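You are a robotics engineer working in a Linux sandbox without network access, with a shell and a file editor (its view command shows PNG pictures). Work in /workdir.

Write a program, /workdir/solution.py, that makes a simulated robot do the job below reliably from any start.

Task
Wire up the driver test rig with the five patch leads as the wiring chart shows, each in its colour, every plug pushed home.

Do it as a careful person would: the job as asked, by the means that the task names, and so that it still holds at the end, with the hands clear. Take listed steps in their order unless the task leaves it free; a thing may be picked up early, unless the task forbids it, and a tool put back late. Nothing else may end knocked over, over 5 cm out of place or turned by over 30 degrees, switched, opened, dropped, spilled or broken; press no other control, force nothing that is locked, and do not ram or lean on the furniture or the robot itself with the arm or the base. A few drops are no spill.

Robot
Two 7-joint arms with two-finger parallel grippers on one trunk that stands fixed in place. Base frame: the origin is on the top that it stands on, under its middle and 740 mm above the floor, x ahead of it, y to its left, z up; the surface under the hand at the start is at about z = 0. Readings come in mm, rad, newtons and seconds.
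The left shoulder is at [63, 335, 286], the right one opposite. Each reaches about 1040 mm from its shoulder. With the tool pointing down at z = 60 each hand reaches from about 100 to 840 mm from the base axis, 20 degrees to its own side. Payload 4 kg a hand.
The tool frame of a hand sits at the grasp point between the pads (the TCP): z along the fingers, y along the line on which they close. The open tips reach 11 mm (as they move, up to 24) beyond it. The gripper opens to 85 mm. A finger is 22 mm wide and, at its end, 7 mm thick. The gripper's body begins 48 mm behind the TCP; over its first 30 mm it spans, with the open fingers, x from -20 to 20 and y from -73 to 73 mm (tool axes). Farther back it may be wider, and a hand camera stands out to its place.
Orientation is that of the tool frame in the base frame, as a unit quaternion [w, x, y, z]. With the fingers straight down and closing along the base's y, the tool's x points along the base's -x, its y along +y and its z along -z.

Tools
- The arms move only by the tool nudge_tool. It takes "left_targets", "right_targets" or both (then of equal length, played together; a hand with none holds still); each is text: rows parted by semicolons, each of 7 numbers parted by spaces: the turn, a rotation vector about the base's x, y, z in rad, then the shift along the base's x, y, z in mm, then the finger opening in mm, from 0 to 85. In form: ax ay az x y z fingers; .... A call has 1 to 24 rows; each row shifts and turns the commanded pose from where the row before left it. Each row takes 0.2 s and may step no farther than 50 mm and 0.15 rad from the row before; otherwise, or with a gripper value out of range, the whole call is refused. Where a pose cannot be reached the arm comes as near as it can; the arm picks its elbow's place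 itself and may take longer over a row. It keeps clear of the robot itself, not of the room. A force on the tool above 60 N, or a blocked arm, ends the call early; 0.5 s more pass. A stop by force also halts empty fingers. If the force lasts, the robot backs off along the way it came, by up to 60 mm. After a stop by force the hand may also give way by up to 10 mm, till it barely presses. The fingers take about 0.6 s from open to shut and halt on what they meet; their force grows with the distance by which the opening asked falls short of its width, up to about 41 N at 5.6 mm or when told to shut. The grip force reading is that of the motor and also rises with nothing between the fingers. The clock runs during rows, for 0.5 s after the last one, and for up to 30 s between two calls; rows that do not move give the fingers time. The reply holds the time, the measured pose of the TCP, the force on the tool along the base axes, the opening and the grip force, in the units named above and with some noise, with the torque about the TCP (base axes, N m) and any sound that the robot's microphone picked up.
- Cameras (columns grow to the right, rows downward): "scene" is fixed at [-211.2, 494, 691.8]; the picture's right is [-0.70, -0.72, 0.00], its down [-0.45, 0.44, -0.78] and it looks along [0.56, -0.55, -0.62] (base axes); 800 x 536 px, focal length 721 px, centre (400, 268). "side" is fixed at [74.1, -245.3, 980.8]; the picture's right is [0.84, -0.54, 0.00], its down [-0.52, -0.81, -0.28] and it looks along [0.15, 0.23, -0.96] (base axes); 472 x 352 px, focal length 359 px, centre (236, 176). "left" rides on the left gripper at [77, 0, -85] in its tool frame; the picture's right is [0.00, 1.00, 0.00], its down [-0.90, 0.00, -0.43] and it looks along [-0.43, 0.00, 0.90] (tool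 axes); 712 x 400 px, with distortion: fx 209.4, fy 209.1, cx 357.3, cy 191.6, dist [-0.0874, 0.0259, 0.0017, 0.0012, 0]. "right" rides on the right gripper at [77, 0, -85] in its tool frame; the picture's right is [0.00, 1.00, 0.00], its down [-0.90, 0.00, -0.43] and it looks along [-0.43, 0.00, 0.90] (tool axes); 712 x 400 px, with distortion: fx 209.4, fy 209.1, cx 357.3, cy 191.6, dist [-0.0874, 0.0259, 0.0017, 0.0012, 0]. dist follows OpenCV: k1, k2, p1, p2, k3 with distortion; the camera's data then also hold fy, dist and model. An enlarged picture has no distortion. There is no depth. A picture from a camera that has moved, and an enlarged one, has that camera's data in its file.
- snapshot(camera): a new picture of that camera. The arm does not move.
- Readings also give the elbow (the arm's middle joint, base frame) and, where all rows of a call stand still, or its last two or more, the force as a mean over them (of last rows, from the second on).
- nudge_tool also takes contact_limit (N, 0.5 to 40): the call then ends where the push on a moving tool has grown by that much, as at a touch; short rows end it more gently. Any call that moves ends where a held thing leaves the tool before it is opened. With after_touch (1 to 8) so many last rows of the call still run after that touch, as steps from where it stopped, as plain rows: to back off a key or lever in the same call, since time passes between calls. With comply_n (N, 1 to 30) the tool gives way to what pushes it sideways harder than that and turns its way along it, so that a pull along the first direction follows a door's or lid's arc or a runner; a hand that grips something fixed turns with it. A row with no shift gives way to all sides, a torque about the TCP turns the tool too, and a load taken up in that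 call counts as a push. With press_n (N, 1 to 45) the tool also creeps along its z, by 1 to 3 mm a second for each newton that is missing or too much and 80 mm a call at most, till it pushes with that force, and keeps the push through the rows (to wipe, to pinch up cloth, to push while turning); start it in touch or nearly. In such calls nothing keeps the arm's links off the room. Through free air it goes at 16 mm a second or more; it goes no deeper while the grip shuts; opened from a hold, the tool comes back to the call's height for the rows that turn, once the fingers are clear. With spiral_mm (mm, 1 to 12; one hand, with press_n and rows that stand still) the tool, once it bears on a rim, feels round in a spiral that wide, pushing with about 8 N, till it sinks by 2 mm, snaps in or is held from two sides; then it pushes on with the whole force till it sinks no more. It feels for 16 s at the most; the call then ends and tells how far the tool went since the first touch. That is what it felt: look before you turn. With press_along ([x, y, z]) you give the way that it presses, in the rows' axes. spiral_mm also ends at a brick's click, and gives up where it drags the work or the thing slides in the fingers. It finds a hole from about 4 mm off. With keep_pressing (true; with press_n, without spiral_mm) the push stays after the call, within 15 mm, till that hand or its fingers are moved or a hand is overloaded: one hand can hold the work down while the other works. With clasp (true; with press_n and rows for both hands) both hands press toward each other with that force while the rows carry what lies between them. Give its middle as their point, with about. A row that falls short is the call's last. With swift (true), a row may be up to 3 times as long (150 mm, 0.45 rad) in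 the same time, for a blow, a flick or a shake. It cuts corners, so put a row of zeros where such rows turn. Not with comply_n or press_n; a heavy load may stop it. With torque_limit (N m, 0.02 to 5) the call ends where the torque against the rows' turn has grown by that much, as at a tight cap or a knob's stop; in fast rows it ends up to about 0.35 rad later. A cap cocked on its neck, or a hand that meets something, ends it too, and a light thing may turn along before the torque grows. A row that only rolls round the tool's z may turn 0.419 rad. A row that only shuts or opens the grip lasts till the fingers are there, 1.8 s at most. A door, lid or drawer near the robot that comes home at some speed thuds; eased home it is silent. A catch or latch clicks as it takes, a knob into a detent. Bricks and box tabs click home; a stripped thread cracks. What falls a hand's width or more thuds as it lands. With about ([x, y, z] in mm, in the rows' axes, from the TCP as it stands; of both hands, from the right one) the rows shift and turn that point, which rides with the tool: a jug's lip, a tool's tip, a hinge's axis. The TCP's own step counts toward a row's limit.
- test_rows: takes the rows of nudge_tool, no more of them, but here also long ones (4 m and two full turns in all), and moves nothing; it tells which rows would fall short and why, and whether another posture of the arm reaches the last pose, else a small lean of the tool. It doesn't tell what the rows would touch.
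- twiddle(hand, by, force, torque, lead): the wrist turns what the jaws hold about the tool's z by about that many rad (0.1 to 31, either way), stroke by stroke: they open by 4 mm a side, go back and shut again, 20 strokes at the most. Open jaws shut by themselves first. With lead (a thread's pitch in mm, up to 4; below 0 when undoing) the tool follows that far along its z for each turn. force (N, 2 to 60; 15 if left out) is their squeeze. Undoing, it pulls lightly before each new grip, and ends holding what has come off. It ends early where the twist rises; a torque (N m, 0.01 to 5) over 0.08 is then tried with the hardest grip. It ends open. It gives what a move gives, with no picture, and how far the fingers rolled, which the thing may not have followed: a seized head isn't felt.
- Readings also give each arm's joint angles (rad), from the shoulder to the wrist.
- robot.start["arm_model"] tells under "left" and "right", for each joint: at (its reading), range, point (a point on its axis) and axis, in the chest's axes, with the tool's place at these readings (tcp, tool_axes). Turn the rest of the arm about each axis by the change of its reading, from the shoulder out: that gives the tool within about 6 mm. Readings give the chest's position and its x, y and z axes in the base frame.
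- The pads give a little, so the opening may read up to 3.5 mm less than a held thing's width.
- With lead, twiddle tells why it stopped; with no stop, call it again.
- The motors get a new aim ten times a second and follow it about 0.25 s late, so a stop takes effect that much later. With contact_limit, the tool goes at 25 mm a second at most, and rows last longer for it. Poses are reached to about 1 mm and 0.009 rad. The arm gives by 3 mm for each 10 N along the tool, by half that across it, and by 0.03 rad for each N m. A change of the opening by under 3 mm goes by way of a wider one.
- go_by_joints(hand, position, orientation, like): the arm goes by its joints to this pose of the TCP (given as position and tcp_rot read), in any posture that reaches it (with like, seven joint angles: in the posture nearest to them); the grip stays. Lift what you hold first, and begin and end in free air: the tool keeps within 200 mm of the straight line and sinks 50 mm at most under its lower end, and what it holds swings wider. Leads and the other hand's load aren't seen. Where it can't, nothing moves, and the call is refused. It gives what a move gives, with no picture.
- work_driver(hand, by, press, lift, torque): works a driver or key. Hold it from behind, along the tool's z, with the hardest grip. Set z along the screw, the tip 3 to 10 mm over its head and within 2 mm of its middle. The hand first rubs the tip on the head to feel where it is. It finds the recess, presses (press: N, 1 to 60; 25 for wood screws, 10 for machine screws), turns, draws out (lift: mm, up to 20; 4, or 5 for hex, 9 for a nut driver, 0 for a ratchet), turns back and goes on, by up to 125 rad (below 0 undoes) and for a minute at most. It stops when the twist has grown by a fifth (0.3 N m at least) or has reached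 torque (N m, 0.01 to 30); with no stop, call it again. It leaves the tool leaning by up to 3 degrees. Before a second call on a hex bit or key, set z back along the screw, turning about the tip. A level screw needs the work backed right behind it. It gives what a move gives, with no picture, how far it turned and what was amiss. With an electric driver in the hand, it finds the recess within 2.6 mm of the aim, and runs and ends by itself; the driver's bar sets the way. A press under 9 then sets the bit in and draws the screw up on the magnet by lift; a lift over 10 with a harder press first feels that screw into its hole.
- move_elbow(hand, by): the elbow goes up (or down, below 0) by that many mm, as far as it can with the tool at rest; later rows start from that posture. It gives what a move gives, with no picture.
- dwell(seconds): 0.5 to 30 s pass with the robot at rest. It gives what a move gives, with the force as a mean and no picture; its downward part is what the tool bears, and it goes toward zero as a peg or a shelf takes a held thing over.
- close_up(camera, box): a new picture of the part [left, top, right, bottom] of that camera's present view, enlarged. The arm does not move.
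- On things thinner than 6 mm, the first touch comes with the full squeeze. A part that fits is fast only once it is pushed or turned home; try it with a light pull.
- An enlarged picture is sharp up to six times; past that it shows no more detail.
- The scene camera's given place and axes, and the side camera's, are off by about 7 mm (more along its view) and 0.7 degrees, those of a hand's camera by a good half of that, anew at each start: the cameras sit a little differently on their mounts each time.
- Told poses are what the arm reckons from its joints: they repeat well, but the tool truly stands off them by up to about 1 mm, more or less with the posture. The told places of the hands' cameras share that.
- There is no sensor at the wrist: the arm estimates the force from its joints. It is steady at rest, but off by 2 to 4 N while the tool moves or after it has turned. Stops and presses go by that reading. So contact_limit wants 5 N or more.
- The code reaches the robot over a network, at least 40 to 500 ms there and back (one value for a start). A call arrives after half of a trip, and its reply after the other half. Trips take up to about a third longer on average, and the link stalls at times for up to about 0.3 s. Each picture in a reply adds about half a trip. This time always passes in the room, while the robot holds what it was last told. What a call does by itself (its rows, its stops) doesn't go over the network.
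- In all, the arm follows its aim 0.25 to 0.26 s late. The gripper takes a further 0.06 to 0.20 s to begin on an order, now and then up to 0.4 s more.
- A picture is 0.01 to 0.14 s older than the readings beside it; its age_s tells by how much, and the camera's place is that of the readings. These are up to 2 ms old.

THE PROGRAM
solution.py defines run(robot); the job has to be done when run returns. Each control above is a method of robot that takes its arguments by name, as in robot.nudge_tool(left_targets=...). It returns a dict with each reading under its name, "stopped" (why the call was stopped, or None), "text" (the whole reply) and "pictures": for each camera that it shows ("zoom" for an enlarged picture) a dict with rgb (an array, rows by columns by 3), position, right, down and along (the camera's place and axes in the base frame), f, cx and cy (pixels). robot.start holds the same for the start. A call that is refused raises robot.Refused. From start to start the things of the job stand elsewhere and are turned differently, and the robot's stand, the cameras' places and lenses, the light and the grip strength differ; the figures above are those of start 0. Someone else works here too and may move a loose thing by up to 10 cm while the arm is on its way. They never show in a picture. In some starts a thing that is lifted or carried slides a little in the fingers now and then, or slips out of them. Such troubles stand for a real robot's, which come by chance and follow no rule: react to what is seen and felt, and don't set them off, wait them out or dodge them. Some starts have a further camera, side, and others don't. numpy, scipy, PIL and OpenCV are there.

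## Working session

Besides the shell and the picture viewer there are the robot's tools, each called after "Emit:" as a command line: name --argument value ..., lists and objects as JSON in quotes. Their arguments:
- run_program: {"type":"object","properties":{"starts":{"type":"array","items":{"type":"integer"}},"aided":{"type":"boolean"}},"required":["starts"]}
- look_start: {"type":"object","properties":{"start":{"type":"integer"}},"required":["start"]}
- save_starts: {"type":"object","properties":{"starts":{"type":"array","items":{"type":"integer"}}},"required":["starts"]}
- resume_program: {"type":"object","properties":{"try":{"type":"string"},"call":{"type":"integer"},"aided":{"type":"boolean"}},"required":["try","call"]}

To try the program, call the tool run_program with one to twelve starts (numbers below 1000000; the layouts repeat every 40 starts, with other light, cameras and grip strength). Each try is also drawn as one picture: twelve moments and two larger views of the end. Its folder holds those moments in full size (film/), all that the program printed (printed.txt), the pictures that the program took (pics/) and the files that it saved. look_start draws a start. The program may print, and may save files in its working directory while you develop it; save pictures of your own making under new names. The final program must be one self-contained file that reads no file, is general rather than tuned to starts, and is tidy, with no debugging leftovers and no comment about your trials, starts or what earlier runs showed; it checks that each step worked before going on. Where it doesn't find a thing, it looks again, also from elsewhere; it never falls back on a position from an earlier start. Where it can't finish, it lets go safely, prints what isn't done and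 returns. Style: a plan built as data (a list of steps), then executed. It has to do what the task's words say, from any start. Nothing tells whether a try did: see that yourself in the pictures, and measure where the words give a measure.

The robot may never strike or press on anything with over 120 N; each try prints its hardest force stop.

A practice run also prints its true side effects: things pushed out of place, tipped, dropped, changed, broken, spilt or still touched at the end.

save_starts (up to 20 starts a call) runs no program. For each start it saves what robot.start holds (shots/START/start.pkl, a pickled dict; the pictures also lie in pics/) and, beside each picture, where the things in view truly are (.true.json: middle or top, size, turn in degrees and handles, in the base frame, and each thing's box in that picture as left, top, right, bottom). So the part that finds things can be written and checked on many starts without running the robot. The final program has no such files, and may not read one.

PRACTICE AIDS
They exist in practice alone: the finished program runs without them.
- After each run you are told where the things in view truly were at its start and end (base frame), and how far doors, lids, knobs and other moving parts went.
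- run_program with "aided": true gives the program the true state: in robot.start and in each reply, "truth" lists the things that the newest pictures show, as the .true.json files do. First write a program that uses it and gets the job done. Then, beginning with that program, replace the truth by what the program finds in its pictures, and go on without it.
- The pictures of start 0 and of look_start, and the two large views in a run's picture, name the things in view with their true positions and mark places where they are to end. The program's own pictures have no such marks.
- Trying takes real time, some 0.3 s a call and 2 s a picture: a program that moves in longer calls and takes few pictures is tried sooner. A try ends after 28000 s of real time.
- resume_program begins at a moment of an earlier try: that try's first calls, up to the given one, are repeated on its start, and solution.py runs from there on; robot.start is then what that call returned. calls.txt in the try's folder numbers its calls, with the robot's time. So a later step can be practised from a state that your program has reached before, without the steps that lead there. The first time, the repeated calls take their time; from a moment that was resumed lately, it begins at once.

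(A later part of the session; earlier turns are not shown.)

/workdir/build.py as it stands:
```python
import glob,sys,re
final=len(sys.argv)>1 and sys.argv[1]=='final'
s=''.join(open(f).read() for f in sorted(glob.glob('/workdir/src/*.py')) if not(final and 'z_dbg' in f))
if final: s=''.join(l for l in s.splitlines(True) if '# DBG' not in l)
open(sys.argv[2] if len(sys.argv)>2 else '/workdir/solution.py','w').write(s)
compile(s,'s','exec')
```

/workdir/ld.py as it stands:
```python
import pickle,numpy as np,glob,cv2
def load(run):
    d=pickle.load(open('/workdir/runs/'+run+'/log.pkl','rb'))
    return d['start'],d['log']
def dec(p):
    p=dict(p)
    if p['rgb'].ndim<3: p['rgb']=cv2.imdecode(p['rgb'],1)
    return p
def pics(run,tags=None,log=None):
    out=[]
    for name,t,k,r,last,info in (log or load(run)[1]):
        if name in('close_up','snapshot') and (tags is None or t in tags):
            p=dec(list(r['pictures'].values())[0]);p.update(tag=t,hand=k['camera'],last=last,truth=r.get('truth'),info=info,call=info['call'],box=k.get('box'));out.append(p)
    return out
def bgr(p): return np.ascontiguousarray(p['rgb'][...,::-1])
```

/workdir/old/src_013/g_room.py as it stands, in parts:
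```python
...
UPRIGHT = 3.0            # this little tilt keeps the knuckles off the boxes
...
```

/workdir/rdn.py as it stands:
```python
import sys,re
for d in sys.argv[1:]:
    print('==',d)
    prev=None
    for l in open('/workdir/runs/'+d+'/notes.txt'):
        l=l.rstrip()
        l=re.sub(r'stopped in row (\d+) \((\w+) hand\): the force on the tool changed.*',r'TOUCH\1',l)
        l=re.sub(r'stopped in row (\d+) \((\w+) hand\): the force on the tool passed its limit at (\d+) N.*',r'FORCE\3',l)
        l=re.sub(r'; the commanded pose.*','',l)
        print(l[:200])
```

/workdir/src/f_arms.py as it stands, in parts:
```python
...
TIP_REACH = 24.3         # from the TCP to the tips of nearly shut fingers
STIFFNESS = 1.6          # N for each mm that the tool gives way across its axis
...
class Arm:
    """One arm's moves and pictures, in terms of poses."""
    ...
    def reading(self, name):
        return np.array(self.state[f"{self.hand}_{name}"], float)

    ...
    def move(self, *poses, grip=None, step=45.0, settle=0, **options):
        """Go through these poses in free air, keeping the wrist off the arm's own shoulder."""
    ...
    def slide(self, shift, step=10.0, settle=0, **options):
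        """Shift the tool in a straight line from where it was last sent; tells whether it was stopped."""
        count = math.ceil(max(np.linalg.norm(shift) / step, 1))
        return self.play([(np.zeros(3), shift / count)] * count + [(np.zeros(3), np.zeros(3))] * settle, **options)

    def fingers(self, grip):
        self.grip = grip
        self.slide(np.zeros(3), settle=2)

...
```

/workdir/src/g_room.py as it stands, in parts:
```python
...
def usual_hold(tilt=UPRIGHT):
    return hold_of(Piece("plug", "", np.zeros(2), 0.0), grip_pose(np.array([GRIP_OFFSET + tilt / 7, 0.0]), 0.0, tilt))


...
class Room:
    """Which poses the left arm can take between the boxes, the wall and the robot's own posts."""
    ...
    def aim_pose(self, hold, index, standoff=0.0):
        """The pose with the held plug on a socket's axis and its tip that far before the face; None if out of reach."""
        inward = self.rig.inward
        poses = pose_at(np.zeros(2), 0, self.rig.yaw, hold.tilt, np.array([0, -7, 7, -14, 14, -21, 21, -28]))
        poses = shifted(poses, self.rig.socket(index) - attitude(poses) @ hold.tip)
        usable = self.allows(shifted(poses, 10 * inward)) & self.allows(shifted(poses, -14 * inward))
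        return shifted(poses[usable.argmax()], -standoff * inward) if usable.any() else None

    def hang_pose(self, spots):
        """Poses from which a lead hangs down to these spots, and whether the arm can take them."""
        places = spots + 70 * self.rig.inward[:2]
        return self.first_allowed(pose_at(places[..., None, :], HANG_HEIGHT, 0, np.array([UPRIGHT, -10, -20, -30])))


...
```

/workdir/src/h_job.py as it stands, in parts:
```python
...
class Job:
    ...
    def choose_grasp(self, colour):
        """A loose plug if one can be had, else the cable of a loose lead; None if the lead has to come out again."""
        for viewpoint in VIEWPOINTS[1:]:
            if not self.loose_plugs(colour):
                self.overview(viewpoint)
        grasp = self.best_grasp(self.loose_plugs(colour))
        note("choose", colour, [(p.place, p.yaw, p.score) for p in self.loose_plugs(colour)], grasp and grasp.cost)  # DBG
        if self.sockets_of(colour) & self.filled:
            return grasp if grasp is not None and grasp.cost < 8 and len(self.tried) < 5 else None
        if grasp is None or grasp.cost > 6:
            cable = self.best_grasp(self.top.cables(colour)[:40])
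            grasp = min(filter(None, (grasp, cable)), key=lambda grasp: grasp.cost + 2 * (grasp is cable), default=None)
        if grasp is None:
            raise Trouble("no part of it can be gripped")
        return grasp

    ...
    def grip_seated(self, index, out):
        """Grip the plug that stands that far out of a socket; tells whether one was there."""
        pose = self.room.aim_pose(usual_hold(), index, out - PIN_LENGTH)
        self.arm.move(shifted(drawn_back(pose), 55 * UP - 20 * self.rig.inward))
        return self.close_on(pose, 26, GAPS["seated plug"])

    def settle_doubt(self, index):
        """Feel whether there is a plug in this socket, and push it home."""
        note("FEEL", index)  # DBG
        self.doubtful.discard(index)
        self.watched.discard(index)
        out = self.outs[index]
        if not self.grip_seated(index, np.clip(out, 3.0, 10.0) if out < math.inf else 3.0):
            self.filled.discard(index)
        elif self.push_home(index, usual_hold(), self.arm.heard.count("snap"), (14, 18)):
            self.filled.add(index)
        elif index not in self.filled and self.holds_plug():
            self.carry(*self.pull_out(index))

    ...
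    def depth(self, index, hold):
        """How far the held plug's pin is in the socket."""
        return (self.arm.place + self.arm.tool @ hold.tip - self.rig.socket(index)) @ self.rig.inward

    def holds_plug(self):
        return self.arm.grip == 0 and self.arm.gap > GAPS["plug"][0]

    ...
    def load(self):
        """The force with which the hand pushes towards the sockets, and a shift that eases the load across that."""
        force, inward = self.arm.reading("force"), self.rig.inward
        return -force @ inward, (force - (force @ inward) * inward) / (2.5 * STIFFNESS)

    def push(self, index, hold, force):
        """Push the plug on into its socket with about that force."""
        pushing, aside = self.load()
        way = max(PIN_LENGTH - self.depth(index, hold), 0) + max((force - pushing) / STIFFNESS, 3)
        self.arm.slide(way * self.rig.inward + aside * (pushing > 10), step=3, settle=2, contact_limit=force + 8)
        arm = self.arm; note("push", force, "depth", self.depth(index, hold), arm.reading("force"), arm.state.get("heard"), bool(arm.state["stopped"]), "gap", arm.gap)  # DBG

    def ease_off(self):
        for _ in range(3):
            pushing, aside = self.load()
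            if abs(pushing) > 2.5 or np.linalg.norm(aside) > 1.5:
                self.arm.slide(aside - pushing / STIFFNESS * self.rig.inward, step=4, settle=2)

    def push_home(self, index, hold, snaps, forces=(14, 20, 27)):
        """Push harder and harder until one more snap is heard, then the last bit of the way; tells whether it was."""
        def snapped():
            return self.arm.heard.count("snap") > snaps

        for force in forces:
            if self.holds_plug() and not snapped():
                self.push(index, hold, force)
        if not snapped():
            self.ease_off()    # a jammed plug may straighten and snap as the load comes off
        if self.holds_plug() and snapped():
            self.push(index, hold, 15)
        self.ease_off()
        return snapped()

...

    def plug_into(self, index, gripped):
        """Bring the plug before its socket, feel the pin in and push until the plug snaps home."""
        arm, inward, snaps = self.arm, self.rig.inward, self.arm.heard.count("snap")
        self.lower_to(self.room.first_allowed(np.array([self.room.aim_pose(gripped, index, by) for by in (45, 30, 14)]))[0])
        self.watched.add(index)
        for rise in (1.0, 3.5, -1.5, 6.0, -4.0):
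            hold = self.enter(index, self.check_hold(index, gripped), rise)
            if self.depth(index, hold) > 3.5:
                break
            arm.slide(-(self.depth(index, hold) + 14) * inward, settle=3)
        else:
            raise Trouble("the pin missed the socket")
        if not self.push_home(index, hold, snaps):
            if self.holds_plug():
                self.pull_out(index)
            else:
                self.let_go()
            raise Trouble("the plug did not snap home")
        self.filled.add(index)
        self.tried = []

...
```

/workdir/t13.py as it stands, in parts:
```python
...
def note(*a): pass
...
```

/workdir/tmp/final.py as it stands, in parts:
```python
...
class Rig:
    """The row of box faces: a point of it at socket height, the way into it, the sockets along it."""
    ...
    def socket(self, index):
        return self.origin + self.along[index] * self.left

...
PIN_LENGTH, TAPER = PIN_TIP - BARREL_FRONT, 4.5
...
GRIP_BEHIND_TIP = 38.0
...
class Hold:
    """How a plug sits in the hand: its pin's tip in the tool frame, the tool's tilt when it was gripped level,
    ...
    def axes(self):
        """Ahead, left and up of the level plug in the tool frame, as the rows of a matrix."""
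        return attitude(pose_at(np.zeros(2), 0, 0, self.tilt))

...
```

```bash
cd /workdir; python3 rdn.py 016_start3018 | cut -c1-170 | awk '$1>=190' | head -150
```

```text
== 016_start3018
193 t406 DOUBT {1, 4} {0: 1.0, 1: 2.0, 2: 1.0, 3: inf, 4: 7.0, 5: inf, 6: inf, 7: 2.0, 8: inf, 9: 3.0}
193 t406 choose blue [[[291. 40.6] 77.3 1.27] [[278.2 -43.4] 79.4 0.87]] 1.26
195 t411 TROUBLE the plug is not where it was seen
199 t416 DOUBT {1, 4} {0: 1.0, 1: 2.5, 2: 1.5, 3: inf, 4: 6.0, 5: inf, 6: inf, 7: 3.0, 8: inf, 9: 2.5}
199 t416 choose blue [[[291.1 40.2] 77.3 1.27] [[270.5 -80.7] -100.6 0.86]] 1.88
201 t421 grasp (plug blue [290.6 39.1] 80.6 1.40) cost 0.32 firm True
204 t427 grip [289. 29.6 25.8 80.6 3. 0. ] 32 gap 11.2
204 t427 landing 8 [0.00 [ 193.4 -187.9]]
207 t450 held [ 3.8 6. 14.8] 0.37
209 t455 enter 8 rise 1.00 roll -7.00 depth 2.63 [-6.5 1.6 2.2] gap 11.2 tilt 3.00
210 t457 lever 3.58 [-7.4 1. -1.5] gap 11.2
211 t458 levered 3.76 [-10.5 2.4 -0.6] gap 11.2
212 t460 push 14 depth 5.15 [-26.2 5.2 1.8] None False gap 11.2
213 t462 push 20 depth 11.2 [-31.8 1.7 -3. ] None False gap 11.2
214 t464 push 27 depth 16.4 [-0.8 -1.1 0.6] None True gap 11.2
214 t464 PULL 8
215 t468 holding the plug did not snap home 11.2 [ 365.9 -304.6 32.5 -1.5 0.4 -6. ]
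216 t469 put down [ 332.7 -268.9 27.8 50.6 3. 0. ]
218 t475 TROUBLE the plug did not snap home
225 t484 DOUBT {1, 4} {0: 0.5, 1: 2.0, 2: 1.0, 3: inf, 4: 6.5, 5: inf, 6: inf, 7: 3.0, 8: inf, 9: 3.0}
225 t484 choose blue [[[ 338.3 -271.4] 35.5 1.17] [[ 209.5 -378.1] 178.8 1.12]] 1.41
228 t492 TROUBLE the plug is not where it was seen
233 t501 DOUBT {1, 4} {0: 0.5, 1: 2.0, 2: 1.0, 3: inf, 4: 6.5, 5: inf, 6: inf, 7: 2.5, 8: inf, 9: 3.0}
233 t501 choose blue [[[ 338.1 -271.4] 35.5 1.16] [[ 209.4 -378.1] 178.8 1.12]] 3.42
236 t509 TROUBLE the plug is not where it was seen
241 t518 DOUBT {1, 4} {0: 1.0, 1: 2.0, 2: 1.0, 3: inf, 4: 6.5, 5: inf, 6: inf, 7: 2.5, 8: inf, 9: 2.5}
241 t518 choose blue [[[ 338.1 -271.6] 35.5 1.16] [[ 209.5 -378.3] 179.4 1.12]] 5.41
243 t522 grasp (plug blue [ 339.9 -262.8] 35.5 1.44) cost 1.89 firm True
246 t528 grip [ 329.6 -270.1 25.8 35.5 3. 0. ] 32 gap 11.6
246 t528 landing 8 [0.00 [ 233.5 -168. ]]
249 t549 held [1.2 6.8 0.6] 0.36
251 t553 enter 8 rise 1.00 roll -7.00 depth 6.32 [-4.6 1.4 0.7] gap 11.6 tilt 3.00
252 t556 push 14 depth 7.50 [-18.3 6.2 3.5] None False gap 11.6
253 t558 push 20 depth 10.7 [-25.6 4.1 -2.7] None False gap 12.0
254 t559 push 27 depth 18.4 [-28.6 4.5 -0.4] None False gap 12.0
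258 t565 PULL 8
259 t568 holding the plug did not snap home 11.6 [ 369.2 -301.6 46.2 0.3 3. -7.2]
260 t570 put down [ 312.6 -228.6 27.8 35.5 3. 0. ]
262 t575 TROUBLE the plug did not snap home
269 t583 DOUBT {1, 4} {0: 1.0, 1: 2.0, 2: 1.0, 3: inf, 4: 6.0, 5: inf, 6: inf, 7: 2.0, 8: inf, 9: 3.0}
269 t583 choose blue [[[ 320.4 -229.8] 27.9 1.18] [[ 267. -258.4] 58.2 0.86]] 1.19
271 t588 TROUBLE the plug is not where it was seen
275 t592 DOUBT {1, 4} {0: 0.5, 1: 2.5, 2: 1.0, 3: inf, 4: 6.5, 5: inf, 6: inf, 7: 1.5, 8: inf, 9: 2.0}
275 t592 choose blue [[[ 320.5 -229.7] 27.8 1.19] [[ 266. -259.7] 57.9 0.87]] 3.16
277 t597 TROUBLE the plug is not where it was seen
281 t601 DOUBT {1, 4} {0: 0.5, 1: 2.5, 2: 1.0, 3: inf, 4: 6.0, 5: inf, 6: inf, 7: 2.0, 8: inf, 9: 2.5}
281 t601 choose blue [[[ 320.4 -229.7] 27.9 1.19] [[ 266. -259.7] 58.5 0.87]] 3.24
283 t605 grasp (plug blue [ 322.5 -223.3] 27.6 1.42) cost 0.45 firm True
286 t611 grip [ 314. -227.8 25.8 27.6 3. 0. ] 32 gap 11.2
286 t611 landing 8 [0.00 [ 233.5 -168. ]]
289 t632 held [-0.6 8. 3.4] 0.43
291 t636 enter 8 rise 1.00 roll -7.00 depth 7.78 [-2.5 -1.6 -1.6] gap 11.2 tilt 3.00
292 t638 lever 8.00 [-2.6 -1.8 -4.3] gap 11.2
293 t639 levered 7.98 [-2.4 -1.4 -4.3] gap 11.2
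294 t641 push 14 depth 14.7 [-13.2 4. 0.2] None False gap 11.2
295 t642 push 20 depth 14.8 [-18.8 4.3 -1.3] None False gap 11.2
296 t644 push 27 depth 15.1 [-26.3 6.7 2.7] None False gap 11.2
298 t648 PULL 8
299 t651 holding the plug did not snap home 11.2 [ 371.5 -300.5 47.5 -0.2 2.8 -7.1]
300 t652 put down [ 292.5 -188.5 27.8 27.6 3. 0. ]
302 t657 TROUBLE the plug did not snap home
309 t665 DOUBT {1, 4} {0: 0.5, 1: 2.0, 2: 1.0, 3: inf, 4: 6.5, 5: inf, 6: inf, 7: 2.0, 8: inf, 9: 4.0}
309 t665 choose black [[[ 357.9 -374.4] 99.4 1.32] [[ 317.6 -379.7] 98.2 1.24]] 3.00
311 t671 grasp (plug black [ 320.3 -383.2] 97.6 1.44) cost 0.14 firm False
314 t676 grip [ 320.9 -387.1 27.6 97.6 -20. 0. ] 24 gap 11.2
314 t676 landing None [-0.00 [ 173.5 -147.9]]
315 t697 put down [ 296.4 -280.8 29.6 67.6 -20. 0. ]
323 t710 DOUBT {1, 4} {0: 1.0, 1: 2.5, 2: 1.0, 3: inf, 4: 6.5, 5: inf, 6: inf, 7: 2.0, 8: inf, 9: 3.0}
323 t710 choose black [[[ 298.3 -270.2] 38.2 1.30] [[ 211.4 -222.3] 105.1 1.20]] 0.38
325 t714 grasp (plug black [ 300.7 -269.6] 37.6 1.21) cost 0.77 firm True
328 t720 grip [ 290.7 -277.3 25.8 37.6 3. 0. ] 32 gap 11.2
328 t720 landing 5 [-0.00 [193.6 12.1]]
331 t745 held [ 0.9 0.8 -3.8] 0.70
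333 t750 enter 5 rise 1.00 roll 0.00 depth 7.03 [-3.4 -0.9 -1.9] gap 10.8 tilt 6.63
334 t752 push 14 depth 18.6 [-10. 1.3 1.5] snap False gap 10.8
335 t754 push 15 depth 18.6 [-14.1 2.8 3.2] None False gap 10.8
343 t763 DOUBT {1, 4} {0: 1.0, 1: 2.0, 2: 1.5, 3: inf, 4: 6.5, 5: 2.5, 6: inf, 7: 1.5, 8: inf, 9: 3.0}
343 t763 choose black [[[191.7 -6.7] -138.2 1.34]] 0.90
346 t773 grasp (plug black [194.4 -6.7] -137.3 1.34) cost 0.24 firm True
349 t779 grip [201.5 -0.2 25.8 222.7 3. 0. ] 32 gap 11.2
353 t789 held [0.7 0. 2.2] 0.65
355 t794 enter 3 rise 1.00 roll 0.00 depth 7.46 [-5.8 3.3 0.3] gap 11.2 tilt 3.00
356 t796 push 14 depth 15.0 [-14.8 2.8 6.4] None False gap 11.2
357 t797 push 20 depth 17.0 [-15.6 4.9 2. ] snap False gap 11.2
358 t799 push 15 depth 17.1 [-18.8 2.9 3.3] None False gap 11.2
367 t812 DOUBT {1, 4} {0: 1.5, 1: 2.5, 2: 1.5, 3: 0.0, 4: 5.5, 5: 12.5, 6: inf, 7: 1.5, 8: inf, 9: 2.0}
367 t812 FEEL 1
371 t821 grip [407.6 128. 55.4 -0.1 3. 0. ] 26 gap 11.2
372 t823 push 14 depth 12.9 [-15.7 3. 5.8] None False gap 11.2
373 t824 push 18 depth 13.6 [-23.3 -0.4 4.4] None False gap 10.8
382 t837 DOUBT {4} {0: 1.5, 1: 2.0, 2: 1.5, 3: -1.0, 4: 6.0, 5: 15.5, 6: inf, 7: 1.5, 8: inf, 9: 3.0}
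382 t837 FEEL 4
386 t845 grip [404.4 -76.7 55.4 -0.1 3. 0. ] 26 gap 12.0
387 t847 push 14 depth 15.0 [-15.9 3.7 4.2] None False gap 11.6
388 t848 push 18 depth 15.0 [-18.6 3.2 2.6] None False gap 11.6
396 t858 choose blue [[[ 282.2 -173.6] 36.7 1.26] [[ 284.7 -191.1] 21.2 1.18]] 7.24
398 t866 short [ 3.2 3.3 58.2 -3.8 -0.4 -0.1] [ 5.1 2.5 -5.2] [ 1.7 0.8 0.6 1. -0.5 1.4 -1.1] [ 147.5 -270.1 134.7 180. 3. 0. ]
398 t866 TROUBLE the arm fell short of its pose
403 t874 choose blue [[[ 282.2 -173.4] 36.7 1.27] [[ 284.7 -191.1] 21.2 1.20]] 7.24
406 t886 TROUBLE the cable is not where it was seen
411 t896 choose blue [[[ 281.9 -173.5] 36.7 1.26] [[ 284.4 -191. ] 21.1 1.21]] 7.21
414 t906 grasp (cable blue [ 180. -293.1] 30.0 0.85) cost 0.11 firm False
417 t911 grip [ 180.7 -292.8 24.8 210. 3. 0. ] 20 gap 2.50
417 t911 landing None [0.00 [213.6 -28. ]]
419 t934 put down [ 254.3 -267.5 27.8 210. 3. 0. ]
429 t956 choose blue [[[ 300.9 -118. ] 39.4 1.43] [[ 320.7 -165.6] 14.9 1.36]] 0.30
431 t959 grasp (plug blue [ 322.2 -165.8] 16.1 1.50) cost 0.70 firm True
434 t965 grip [ 313. -168.5 25.8 16.1 3. 0. ] 32 gap 11.2
434 t965 landing 8 [0.00 [ 193.4 -187.9]]
437 t986 held [1.1 0.2 0. ] 0.67
439 t990 enter 8 rise 1.00 roll -7.00 depth 6.34 [-2.9 1.7 -0.3] gap 11.2 tilt 3.05
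440 t993 push 14 depth 17.8 [-11.2 5.2 4.1] snap False gap 11.2
441 t994 push 15 depth 17.8 [-13.8 3.3 0.9] None False gap 11.2
449 t1004 choose blue [[[ 219.4 -225.6] 96.7 1.45]] 0.51
451 t1010 grasp (plug blue [ 221.7 -224.7] 96.7 1.49) cost 0.19 firm True
454 t1015 grip [ 222.8 -234.3 25.8 96.7 3. 0. ] 24 gap 11.6
457 t1021 held [0.9 0.5 2. ] 0.69
459 t1026 enter 6 rise 1.00 roll 0.00 depth 6.63 [-4.3 0.5 0.7] gap 11.6 tilt 3.00
460 t1028 push 14 depth 17.2 [-8.9 2.8 3.8] snap False gap 11.6
461 t1029 push 15 depth 17.6 [-15.5 5.8 4.5] None False gap 12.0
```

```bash
cd /workdir; cp -r src old/src_016; python3 - <<'EOF'
import re
p='src/h_job.py'; s=open(p).read()
def rep(a,b):
    global s
    assert s.count(a)==1,a
    s=s.replace(a,b)
rep('''        if grasp is None or grasp.cost > 6:
            cable =''','''        if grasp is not None and len(self.tried) % 4 == 3:
            grasp.cost += 6    # plugs that keep failing may be caught on each other: lifting the cable parts them
        if grasp is None or grasp.cost > 6:
            cable =''')
rep('''        pose = self.room.aim_pose(usual_hold(), index, out - PIN_LENGTH)
        self.arm.move(''','''        pose = self.room.aim_pose(self.room.seated_hold(index), index, out - PIN_LENGTH)
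        self.arm.move(''')
rep('''self.push_home(index, usual_hold(), self.arm.heard.count("snap"), (14, 18)):''','''self.push_home(index, self.room.seated_hold(index), self.arm.heard.count("snap"), (14, 18)):''')
rep('''        pushing, aside = self.load()
        way = max(PIN_LENGTH - self.depth(index, hold), 0) + max((force - pushing) / STIFFNESS, 3)
        self.arm.slide(way * self.rig.inward + aside * (pushing > 10), step=3, settle=2, contact_limit=force + 8)
''','''        way = max(PIN_LENGTH - self.depth(index, hold), 0) + max((force - self.load()[0]) / STIFFNESS, 3)
        self.arm.slide(way * self.rig.inward, step=3, settle=2, contact_limit=force + 8)
''')
rep('''    def push_home(self, index, hold, snaps, forces=(14, 20, 27)):''','''    def push_home(self, index, hold, snaps, forces):''')
rep('''    def plug_into(self, index, gripped):
''','''    def grip_anew(self, index, hold):
        """Take a fresh, straight hold of a plug that sticks half way in its socket."""
        out = np.clip(PIN_LENGTH - self.depth(index, hold), 3.0, 8.0)
        self.ease_off()
        self.arm.fingers(24.0)
        hold = self.room.seated_hold(index)
        self.arm.move(self.room.aim_pose(hold, index, out - PIN_LENGTH), step=5, settle=2)
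        self.arm.fingers(0.0)
        note("ANEW", index, "out", out, "tilt", hold.tilt, "gap", self.arm.gap, self.arm.reading("force"))  # DBG
        return hold

    def plug_into(self, index, gripped):
''')
rep('''        if not self.push_home(index, hold, snaps):
''','''        self.push(index, hold, 14)
        forces = ()
        if arm.heard.count("snap") == snaps and self.holds_plug() and self.depth(index, hold) > 7:
            hold, forces = self.grip_anew(index, hold), (14, 20)
        if not self.push_home(index, hold, snaps, forces):
''')
open(p,'w').write(s)
p='src/g_room.py'; s=open(p).read()
rep('''    def hang_pose(self, spots):''','''    def seated_hold(self, index):
        """The hold for a plug that sits in this socket: deep in the pads, and leaning off the boxes if the arm can."""
        for tilt in (12.0, 7.0, UPRIGHT):
            hold = Hold(np.array([0.0, 0.0, TIP_REACH - 9]) + GRIP_BEHIND_TIP * usual_hold(tilt).axes[0], tilt)
            if self.aim_pose(hold, index) is not None:
                return hold
        return usual_hold()

    def hang_pose(self, spots):''')
open(p,'w').write(s)
EOF
python3 build.py; cat > t17.py <<'EOF'
import sys
from ld import *
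exec(''.join(open(f'src/{f}.py').read() for f in ('a_head','b_geom','c_rig','d_bench','e_held','f_arms','g_room')))
import os
np.set_printoptions(precision=1,suppress=True,linewidth=200)
print(usual_hold(),usual_hold(12))
class R: pass
for run in sorted(os.listdir('runs')):
    if not run.startswith(('014','016')): continue
    st,L=load(run);inf=next(e[5] for e in L if 'shift' in e[5]);rig=Rig(**inf['rig']);r=R();r.start=st
    room=Room(Arm(r,'left'),rig)
    out=[]
    for i in range(10):
        h=room.seated_hold(i);p=room.aim_pose(h,i);out.append('%d/%d%s'%(h.tilt,p[5],'*' if h.tip[2]>usual_hold().tip[2]-0.1 and h.tilt==3 else ''))
    print(run,rig.origin,out)
print(h)
EOF
python3 t17.py
```

```text
Hold(tip=array([-38. ,   0. ,  21.9]), tilt=np.float64(3.0), pitch=0.0) Hold(tip=array([-36. ,   0. ,  29.2]), tilt=np.float64(12.0), pitch=0.0)
014_start16 [385.2 -38.2  36.2] ['12/14', '12/0', '12/0', '12/0', '12/0', '12/0', '12/0', '12/0', '12/0', '12/0']
014_start17 [435.1 -37.5  35.5] ['12/0', '12/0', '12/0', '12/0', '12/0', '12/0', '12/0', '12/0', '12/0', '12/0']
014_start19 [435.4  12.4  35.4] ['12/0', '12/0', '12/0', '12/0', '12/0', '12/0', '12/0', '12/0', '12/0', '12/0']
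014_start20 [435.1  13.4  35.9] ['12/0', '12/0', '12/0', '12/0', '12/0', '12/0', '12/0', '12/0', '12/0', '12/0']
014_start21 [435.2  12.7  36.1] ['12/0', '12/0', '12/0', '12/0', '12/0', '12/0', '12/0', '12/0', '12/0', '12/0']
014_start27 [436.   13.   35.6] ['12/0', '12/0', '12/0', '12/0', '12/0', '12/0', '12/0', '12/0', '12/0', '12/0']
014_start28 [435.   12.5  35.8] ['12/0', '12/0', '12/0', '12/0', '12/0', '12/0', '12/0', '12/0', '12/0', '12/0']
014_start29 [435.3  13.5  35.5] ['12/0', '12/0', '12/0', '12/0', '12/0', '12/0', '12/0', '12/0', '12/0', '12/0']
014_start30 [435.  -86.8  35.3] ['12/0', '12/0', '12/0', '12/0', '12/0', '12/0', '12/0', '12/0', '12/0', '12/-14']
014_start32 [435.  13.  36.] ['12/0', '12/0', '12/0', '12/0', '12/0', '12/0', '12/0', '12/0', '12/0', '12/0']
014_start33 [435.7  13.2  35.9] ['12/0', '12/0', '12/0', '12/0', '12/0', '12/0', '12/0', '12/0', '12/0', '12/0']
014_start34 [435.8  13.   35.7] ['12/0', '12/0', '12/0', '12/0', '12/0', '12/0', '12/0', '12/0', '12/0', '12/0']
016_start10036 [434.9  13.1  36.2] ['12/0', '12/0', '12/0', '12/0', '12/0', '12/0', '12/0', '12/0', '12/0', '12/0']
016_start1011 [435.  -36.3  36.1] ['12/0', '12/0', '12/0', '12/0', '12/0', '12/0', '12/0', '12/0', '12/0', '12/0']
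016_start11001 [436.5 -86.5  35.5] ['12/0', '12/0', '12/0', '12/0', '12/0', '12/0', '12/0', '12/0', '12/0', '12/-14']
016_start12025 [436.1  12.7  36.3] ['12/0', '12/0', '12/0', '12/0', '12/0', '12/0', '12/0', '12/0', '12/0', '12/0']
016_start2014 [385.8 113.2  35.9] ['3/0', '7/21', '12/14', '12/7', '12/0', '12/0', '12/0', '12/0', '12/0', '12/0']
016_start3018 [433.5 -88.1  35.6] ['12/0', '12/0', '12/0', '12/0', '12/0', '12/0', '12/0', '12/0', '12/0', '12/-14']
016_start4022 [435.6  63.3  35.8] ['12/0', '12/0', '12/0', '12/0', '12/0', '12/0', '12/0', '12/0', '12/0', '12/0']
016_start5023 [386.1 -37.4  35.9] ['12/14', '12/0', '12/0', '12/0', '12/0', '12/0', '12/0', '12/0', '12/0', '12/0']
016_start6024 [435.3  13.   36. ] ['12/0', '12/0', '12/0', '12/0', '12/0', '12/0', '12/0', '12/0', '12/0', '12/0']
016_start7035 [386.1 -37.2  36.6] ['12/14', '12/0', '12/0', '12/0', '12/0', '12/0', '12/0', '12/0', '12/0', '12/0']
016_start8039 [435.4  13.6  35. ] ['12/0', '12/0', '12/0', '12/0', '12/0', '12/0', '12/0', '12/0', '12/0', '12/0']
016_start9031 [434.2  12.3  36.2] ['12/0', '12/0', '12/0', '12/0', '12/0', '12/0', '12/0', '12/0', '12/0', '12/0']
Hold(tip=array([-37.2,   0. ,  23.2]), tilt=12.0, pitch=0.0)
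```

```bash
cd /workdir; python3 build.py; python3 - <<'EOF'
s=open('solution.py').read()
a='''        self.push(index, hold, 14)
        forces = ()
        if arm.heard.count("snap") == snaps and self.holds_plug() and self.depth(index, hold) > 7:
'''
assert a in s
s=s.replace(a,'''        forces = ()
        if True:
''')
open('solution.py','w').write(s)
EOF
```

```text
(no output)
```

Emit:
run_program --starts '[2014,11001,5023,1011]' --aided true

```text
start 2014: the program ran to its end; ended at 647 s after 303 calls; force stops 0; side effects: none; picture: runs/017_start2014/film.png
truly, at the start (base frame, mm): red patch lead middle [218.0, 266.0, 2.0]; red banana plug middle [170.0, 370.0, 6.0], turned 14.0 degrees; red banana plug middle [211.0, 381.0, 6.0], turned 14.0 degrees; yellow patch lead middle [182.0, 96.0, 2.0]; yellow banana plug middle [124.0, 195.0, 6.0], turned 20.0 degrees; yellow banana plug middle [164.0, 209.0, 6.0], turned 20.0 degrees; black patch lead middle [298.0, -184.0, 2.0]; black banana plug middle [282.0, -70.0, 6.0], turned -3.0 degrees; black banana plug middle [324.0, -72.0, 6.0], turned -3.0 degrees; blue patch lead middle [298.0, 186.0, 2.0]; blue banana plug middle [261.0, 294.0, 6.0], turned 8.0 degrees; blue banana plug middle [303.0, 300.0, 6.0], turned 8.0 degrees; green patch lead middle [246.0, -88.0, 2.0]; green banana plug middle [234.0, 26.0, 6.0], turned -5.0 degrees; green banana plug middle [276.0, 23.0, 6.0], turned -4.0 degrees; wiring chart middle [599.0, 90.0, 133.0], turned -90.0 degrees
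truly, at the end (base frame, mm): red patch lead middle [331.0, 293.0, 25.0]; red banana plug middle [372.0, 381.0, 36.0], turned -89.0 degrees; red banana plug middle [372.0, 251.0, 36.0], turned 90.0 degrees; yellow patch lead middle [275.0, 225.0, 19.0]; yellow banana plug middle [372.0, 329.0, 36.0], turned -90.0 degrees; yellow banana plug middle [372.0, 124.0, 36.0], turned 90.0 degrees; black patch lead middle [266.0, 133.0, 15.0]; black banana plug middle [372.0, 199.0, 36.0], turned -89.0 degrees; black banana plug middle [372.0, 75.0, 36.0], turned -89.0 degrees; blue patch lead middle [268.0, -50.0, 18.0]; blue banana plug middle [372.0, 21.0, 36.0], turned -88.0 degrees; blue banana plug middle [372.0, -103.0, 36.0], turned -91.0 degrees; green patch lead middle [266.0, -93.0, 16.0]; green banana plug middle [372.0, -28.0, 36.0], turned -88.0 degrees; green banana plug middle [372.0, -155.0, 36.0], turned -89.0 degrees; wiring chart middle [599.0, 90.0, 133.0], turned -90.0 degrees
10 []
All five leads are wired.

start 11001: the program ran to its end; ended at 534 s after 283 calls; force stops 0; side effects: none; picture: runs/017_start11001/film.png
truly, at the start (base frame, mm): red patch lead middle [146.0, -4.0, 2.0]; red banana plug middle [133.0, 110.0, 6.0], turned -4.0 degrees; red banana plug middle [175.0, 107.0, 6.0], turned -4.0 degrees; yellow patch lead middle [176.0, -127.0, 3.0]; yellow banana plug middle [159.0, -14.0, 6.0], turned -9.0 degrees; yellow banana plug middle [204.0, -15.0, 6.0], turned -3.0 degrees; black patch lead middle [283.0, -485.0, 2.0]; black banana plug middle [332.0, -381.0, 6.0], turned -36.0 degrees; black banana plug middle [366.0, -406.0, 6.0], turned -36.0 degrees; blue patch lead middle [342.0, -44.0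, 2.0]; blue banana plug middle [320.0, 41.0, 6.0], turned 18.0 degrees; blue banana plug middle [360.0, 54.0, 6.0], turned 18.0 degrees; green patch lead middle [302.0, -207.0, 2.0]; green banana plug middle [338.0, -98.0, 6.0], turned -29.0 degrees; green banana plug middle [374.0, -117.0, 6.0], turned -28.0 degrees; wiring chart middle [649.0, -110.0, 133.0], turned -90.0 degrees
truly, at the end (base frame, mm): red patch lead middle [327.0, 114.0, 18.0]; red banana plug middle [422.0, 51.0, 36.0], turned -89.0 degrees; red banana plug middle [422.0, 181.0, 36.0], turned -87.0 degrees; yellow patch lead middle [326.0, 26.0, 16.0]; yellow banana plug middle [422.0, 129.0, 36.0], turned -88.0 degrees; yellow banana plug middle [422.0, -76.0, 36.0], turned -89.0 degrees; black patch lead middle [359.0, -41.0, 26.0]; black banana plug middle [422.0, -1.0, 36.0], turned -90.0 degrees; black banana plug middle [422.0, -125.0, 36.0], turned 91.0 degrees; blue patch lead middle [335.0, -228.0, 36.0]; blue banana plug middle [422.0, -303.0, 36.0], turned -90.0 degrees; blue banana plug middle [422.0, -179.0, 36.0], turned 90.0 degrees; green patch lead middle [321.0, -280.0, 64.0]; green banana plug middle [422.0, -228.0, 36.0], turned -90.0 degrees; green banana plug middle [422.0, -355.0, 36.0], turned -90.0 degrees; wiring chart middle [649.0, -110.0, 133.0], turned -90.0 degrees
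10 []
All five leads are wired.

start 5023: the program ran to its end; ended at 654 s after 298 calls; force stops 0; side effects: none; picture: runs/017_start5023/film.png
truly, at the start (base frame, mm): red patch lead middle [82.0, 49.0, 2.0]; red banana plug middle [53.0, 160.0, 6.0], turned 4.0 degrees; red banana plug middle [94.0, 163.0, 6.0], turned 5.0 degrees; yellow patch lead middle [114.0, -114.0, 2.0]; yellow banana plug middle [135.0, -1.0, 6.0], turned -21.0 degrees; yellow banana plug middle [174.0, -16.0, 6.0], turned -21.0 degrees; black patch lead middle [172.0, -322.0, 2.0]; black banana plug middle [127.0, -217.0, 6.0], turned 13.0 degrees; black banana plug middle [167.0, -208.0, 6.0], turned 13.0 degrees; blue patch lead middle [336.0, 84.0, 2.0]; blue banana plug middle [281.0, 185.0, 6.0], turned 18.0 degrees; blue banana plug middle [321.0, 198.0, 6.0], turned 18.0 degrees; green patch lead middle [345.0, -322.0, 2.0]; green banana plug middle [300.0, -216.0, 6.0], turned 13.0 degrees; green banana plug middle [341.0, -207.0, 6.0], turned 13.0 degrees; wiring chart middle [595.0, -68.0, 133.0], turned -91.0 degrees
truly, at the end (base frame, mm): red patch lead middle [291.0, 188.0, 19.0]; red banana plug middle [372.0, 101.0, 36.0], turned -89.0 degrees; red banana plug middle [372.0, 231.0, 36.0], turned 89.0 degrees; yellow patch lead middle [276.0, 76.0, 15.0]; yellow banana plug middle [372.0, 179.0, 36.0], turned -88.0 degrees; yellow banana plug middle [372.0, -26.0, 36.0], turned -89.0 degrees; black patch lead middle [266.0, -19.0, 16.0]; black banana plug middle [372.0, 49.0, 36.0], turned -87.0 degrees; black banana plug middle [372.0, -75.0, 36.0], turned -88.0 degrees; blue patch lead middle [275.0, -190.0, 20.0]; blue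 banana plug middle [373.0, -253.0, 36.0], turned -89.0 degrees; blue banana plug middle [372.0, -129.0, 36.0], turned 88.0 degrees; green patch lead middle [277.0, -244.0, 17.0]; green banana plug middle [372.0, -305.0, 36.0], turned -89.0 degrees; green banana plug middle [372.0, -178.0, 36.0], turned -88.0 degrees; wiring chart middle [595.0, -68.0, 133.0], turned -91.0 degrees
10 []
All five leads are wired.

start 1011: the program ran to its end; ended at 1577 s after 741 calls; force stops 1, the hardest at 61 N; side effects: none; picture: runs/017_start1011/film.png
truly, at the start (base frame, mm): red patch lead middle [271.0, 68.0, 5.0]; red banana plug middle [195.0, 159.0, 6.0], turned 32.0 degrees; red banana plug middle [228.0, 167.0, 6.0], turned 35.0 degrees; yellow patch lead middle [323.0, -44.0, 2.0]; yellow banana plug middle [330.0, 61.0, 6.0], turned 2.0 degrees; yellow banana plug middle [372.0, 62.0, 6.0], turned 2.0 degrees; black patch lead middle [304.0, -407.0, 2.0]; black banana plug middle [229.0, -320.0, 6.0], turned 30.0 degrees; black banana plug middle [265.0, -299.0, 6.0], turned 30.0 degrees; blue patch lead middle [259.0, 78.0, 2.0]; blue banana plug middle [302.0, 184.0, 6.0], turned -33.0 degrees; blue banana plug middle [338.0, 161.0, 6.0], turned -32.0 degrees; green patch lead middle [397.0, -176.0, 2.0]; green banana plug middle [338.0, -82.0, 6.0], turned 30.0 degrees; green banana plug middle [374.0, -61.0, 6.0], turned 30.0 degrees; wiring chart middle [649.0, -60.0, 133.0], turned -90.0 degrees
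truly, at the end (base frame, mm): red patch lead middle [342.0, 147.0, 26.0]; red banana plug middle [422.0, 231.0, 36.0], turned -90.0 degrees; red banana plug middle [422.0, 101.0, 36.0], turned -90.0 degrees; yellow patch lead middle [390.0, 115.0, 58.0]; yellow banana plug middle [422.0, -26.0, 36.0], turned 89.0 degrees; yellow banana plug middle [422.0, 179.0, 36.0], turned -91.0 degrees; black patch lead middle [339.0, 18.0, 24.0]; black banana plug middle [422.0, -75.0, 36.0], turned -89.0 degrees; black banana plug middle [422.0, 49.0, 36.0], turned 89.0 degrees; blue patch lead middle [404.0, -160.0, 37.0]; blue banana plug middle [422.0, -253.0, 36.0], turned -90.0 degrees; blue banana plug middle [422.0, -129.0, 36.0], turned -90.0 degrees; green patch lead middle [327.0, -236.0, 19.0]; green banana plug middle [422.0, -305.0, 36.0], turned -90.0 degrees; green banana plug middle [422.0, -178.0, 36.0], turned -89.0 degrees; wiring chart middle [649.0, -60.0, 133.0], turned -90.0 degrees
The black lead: the plug did not snap home.
The blue lead: the arm was stopped on its way.
The blue lead: the arm fell short of its pose.
The yellow lead: the fingers did not close on the plug alone.
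The yellow lead: the fingers landed on something.
The yellow lead: the plug did not snap home.
10 ['pop', 'pop', 'pop', 'pop']
All five leads are wired.
```

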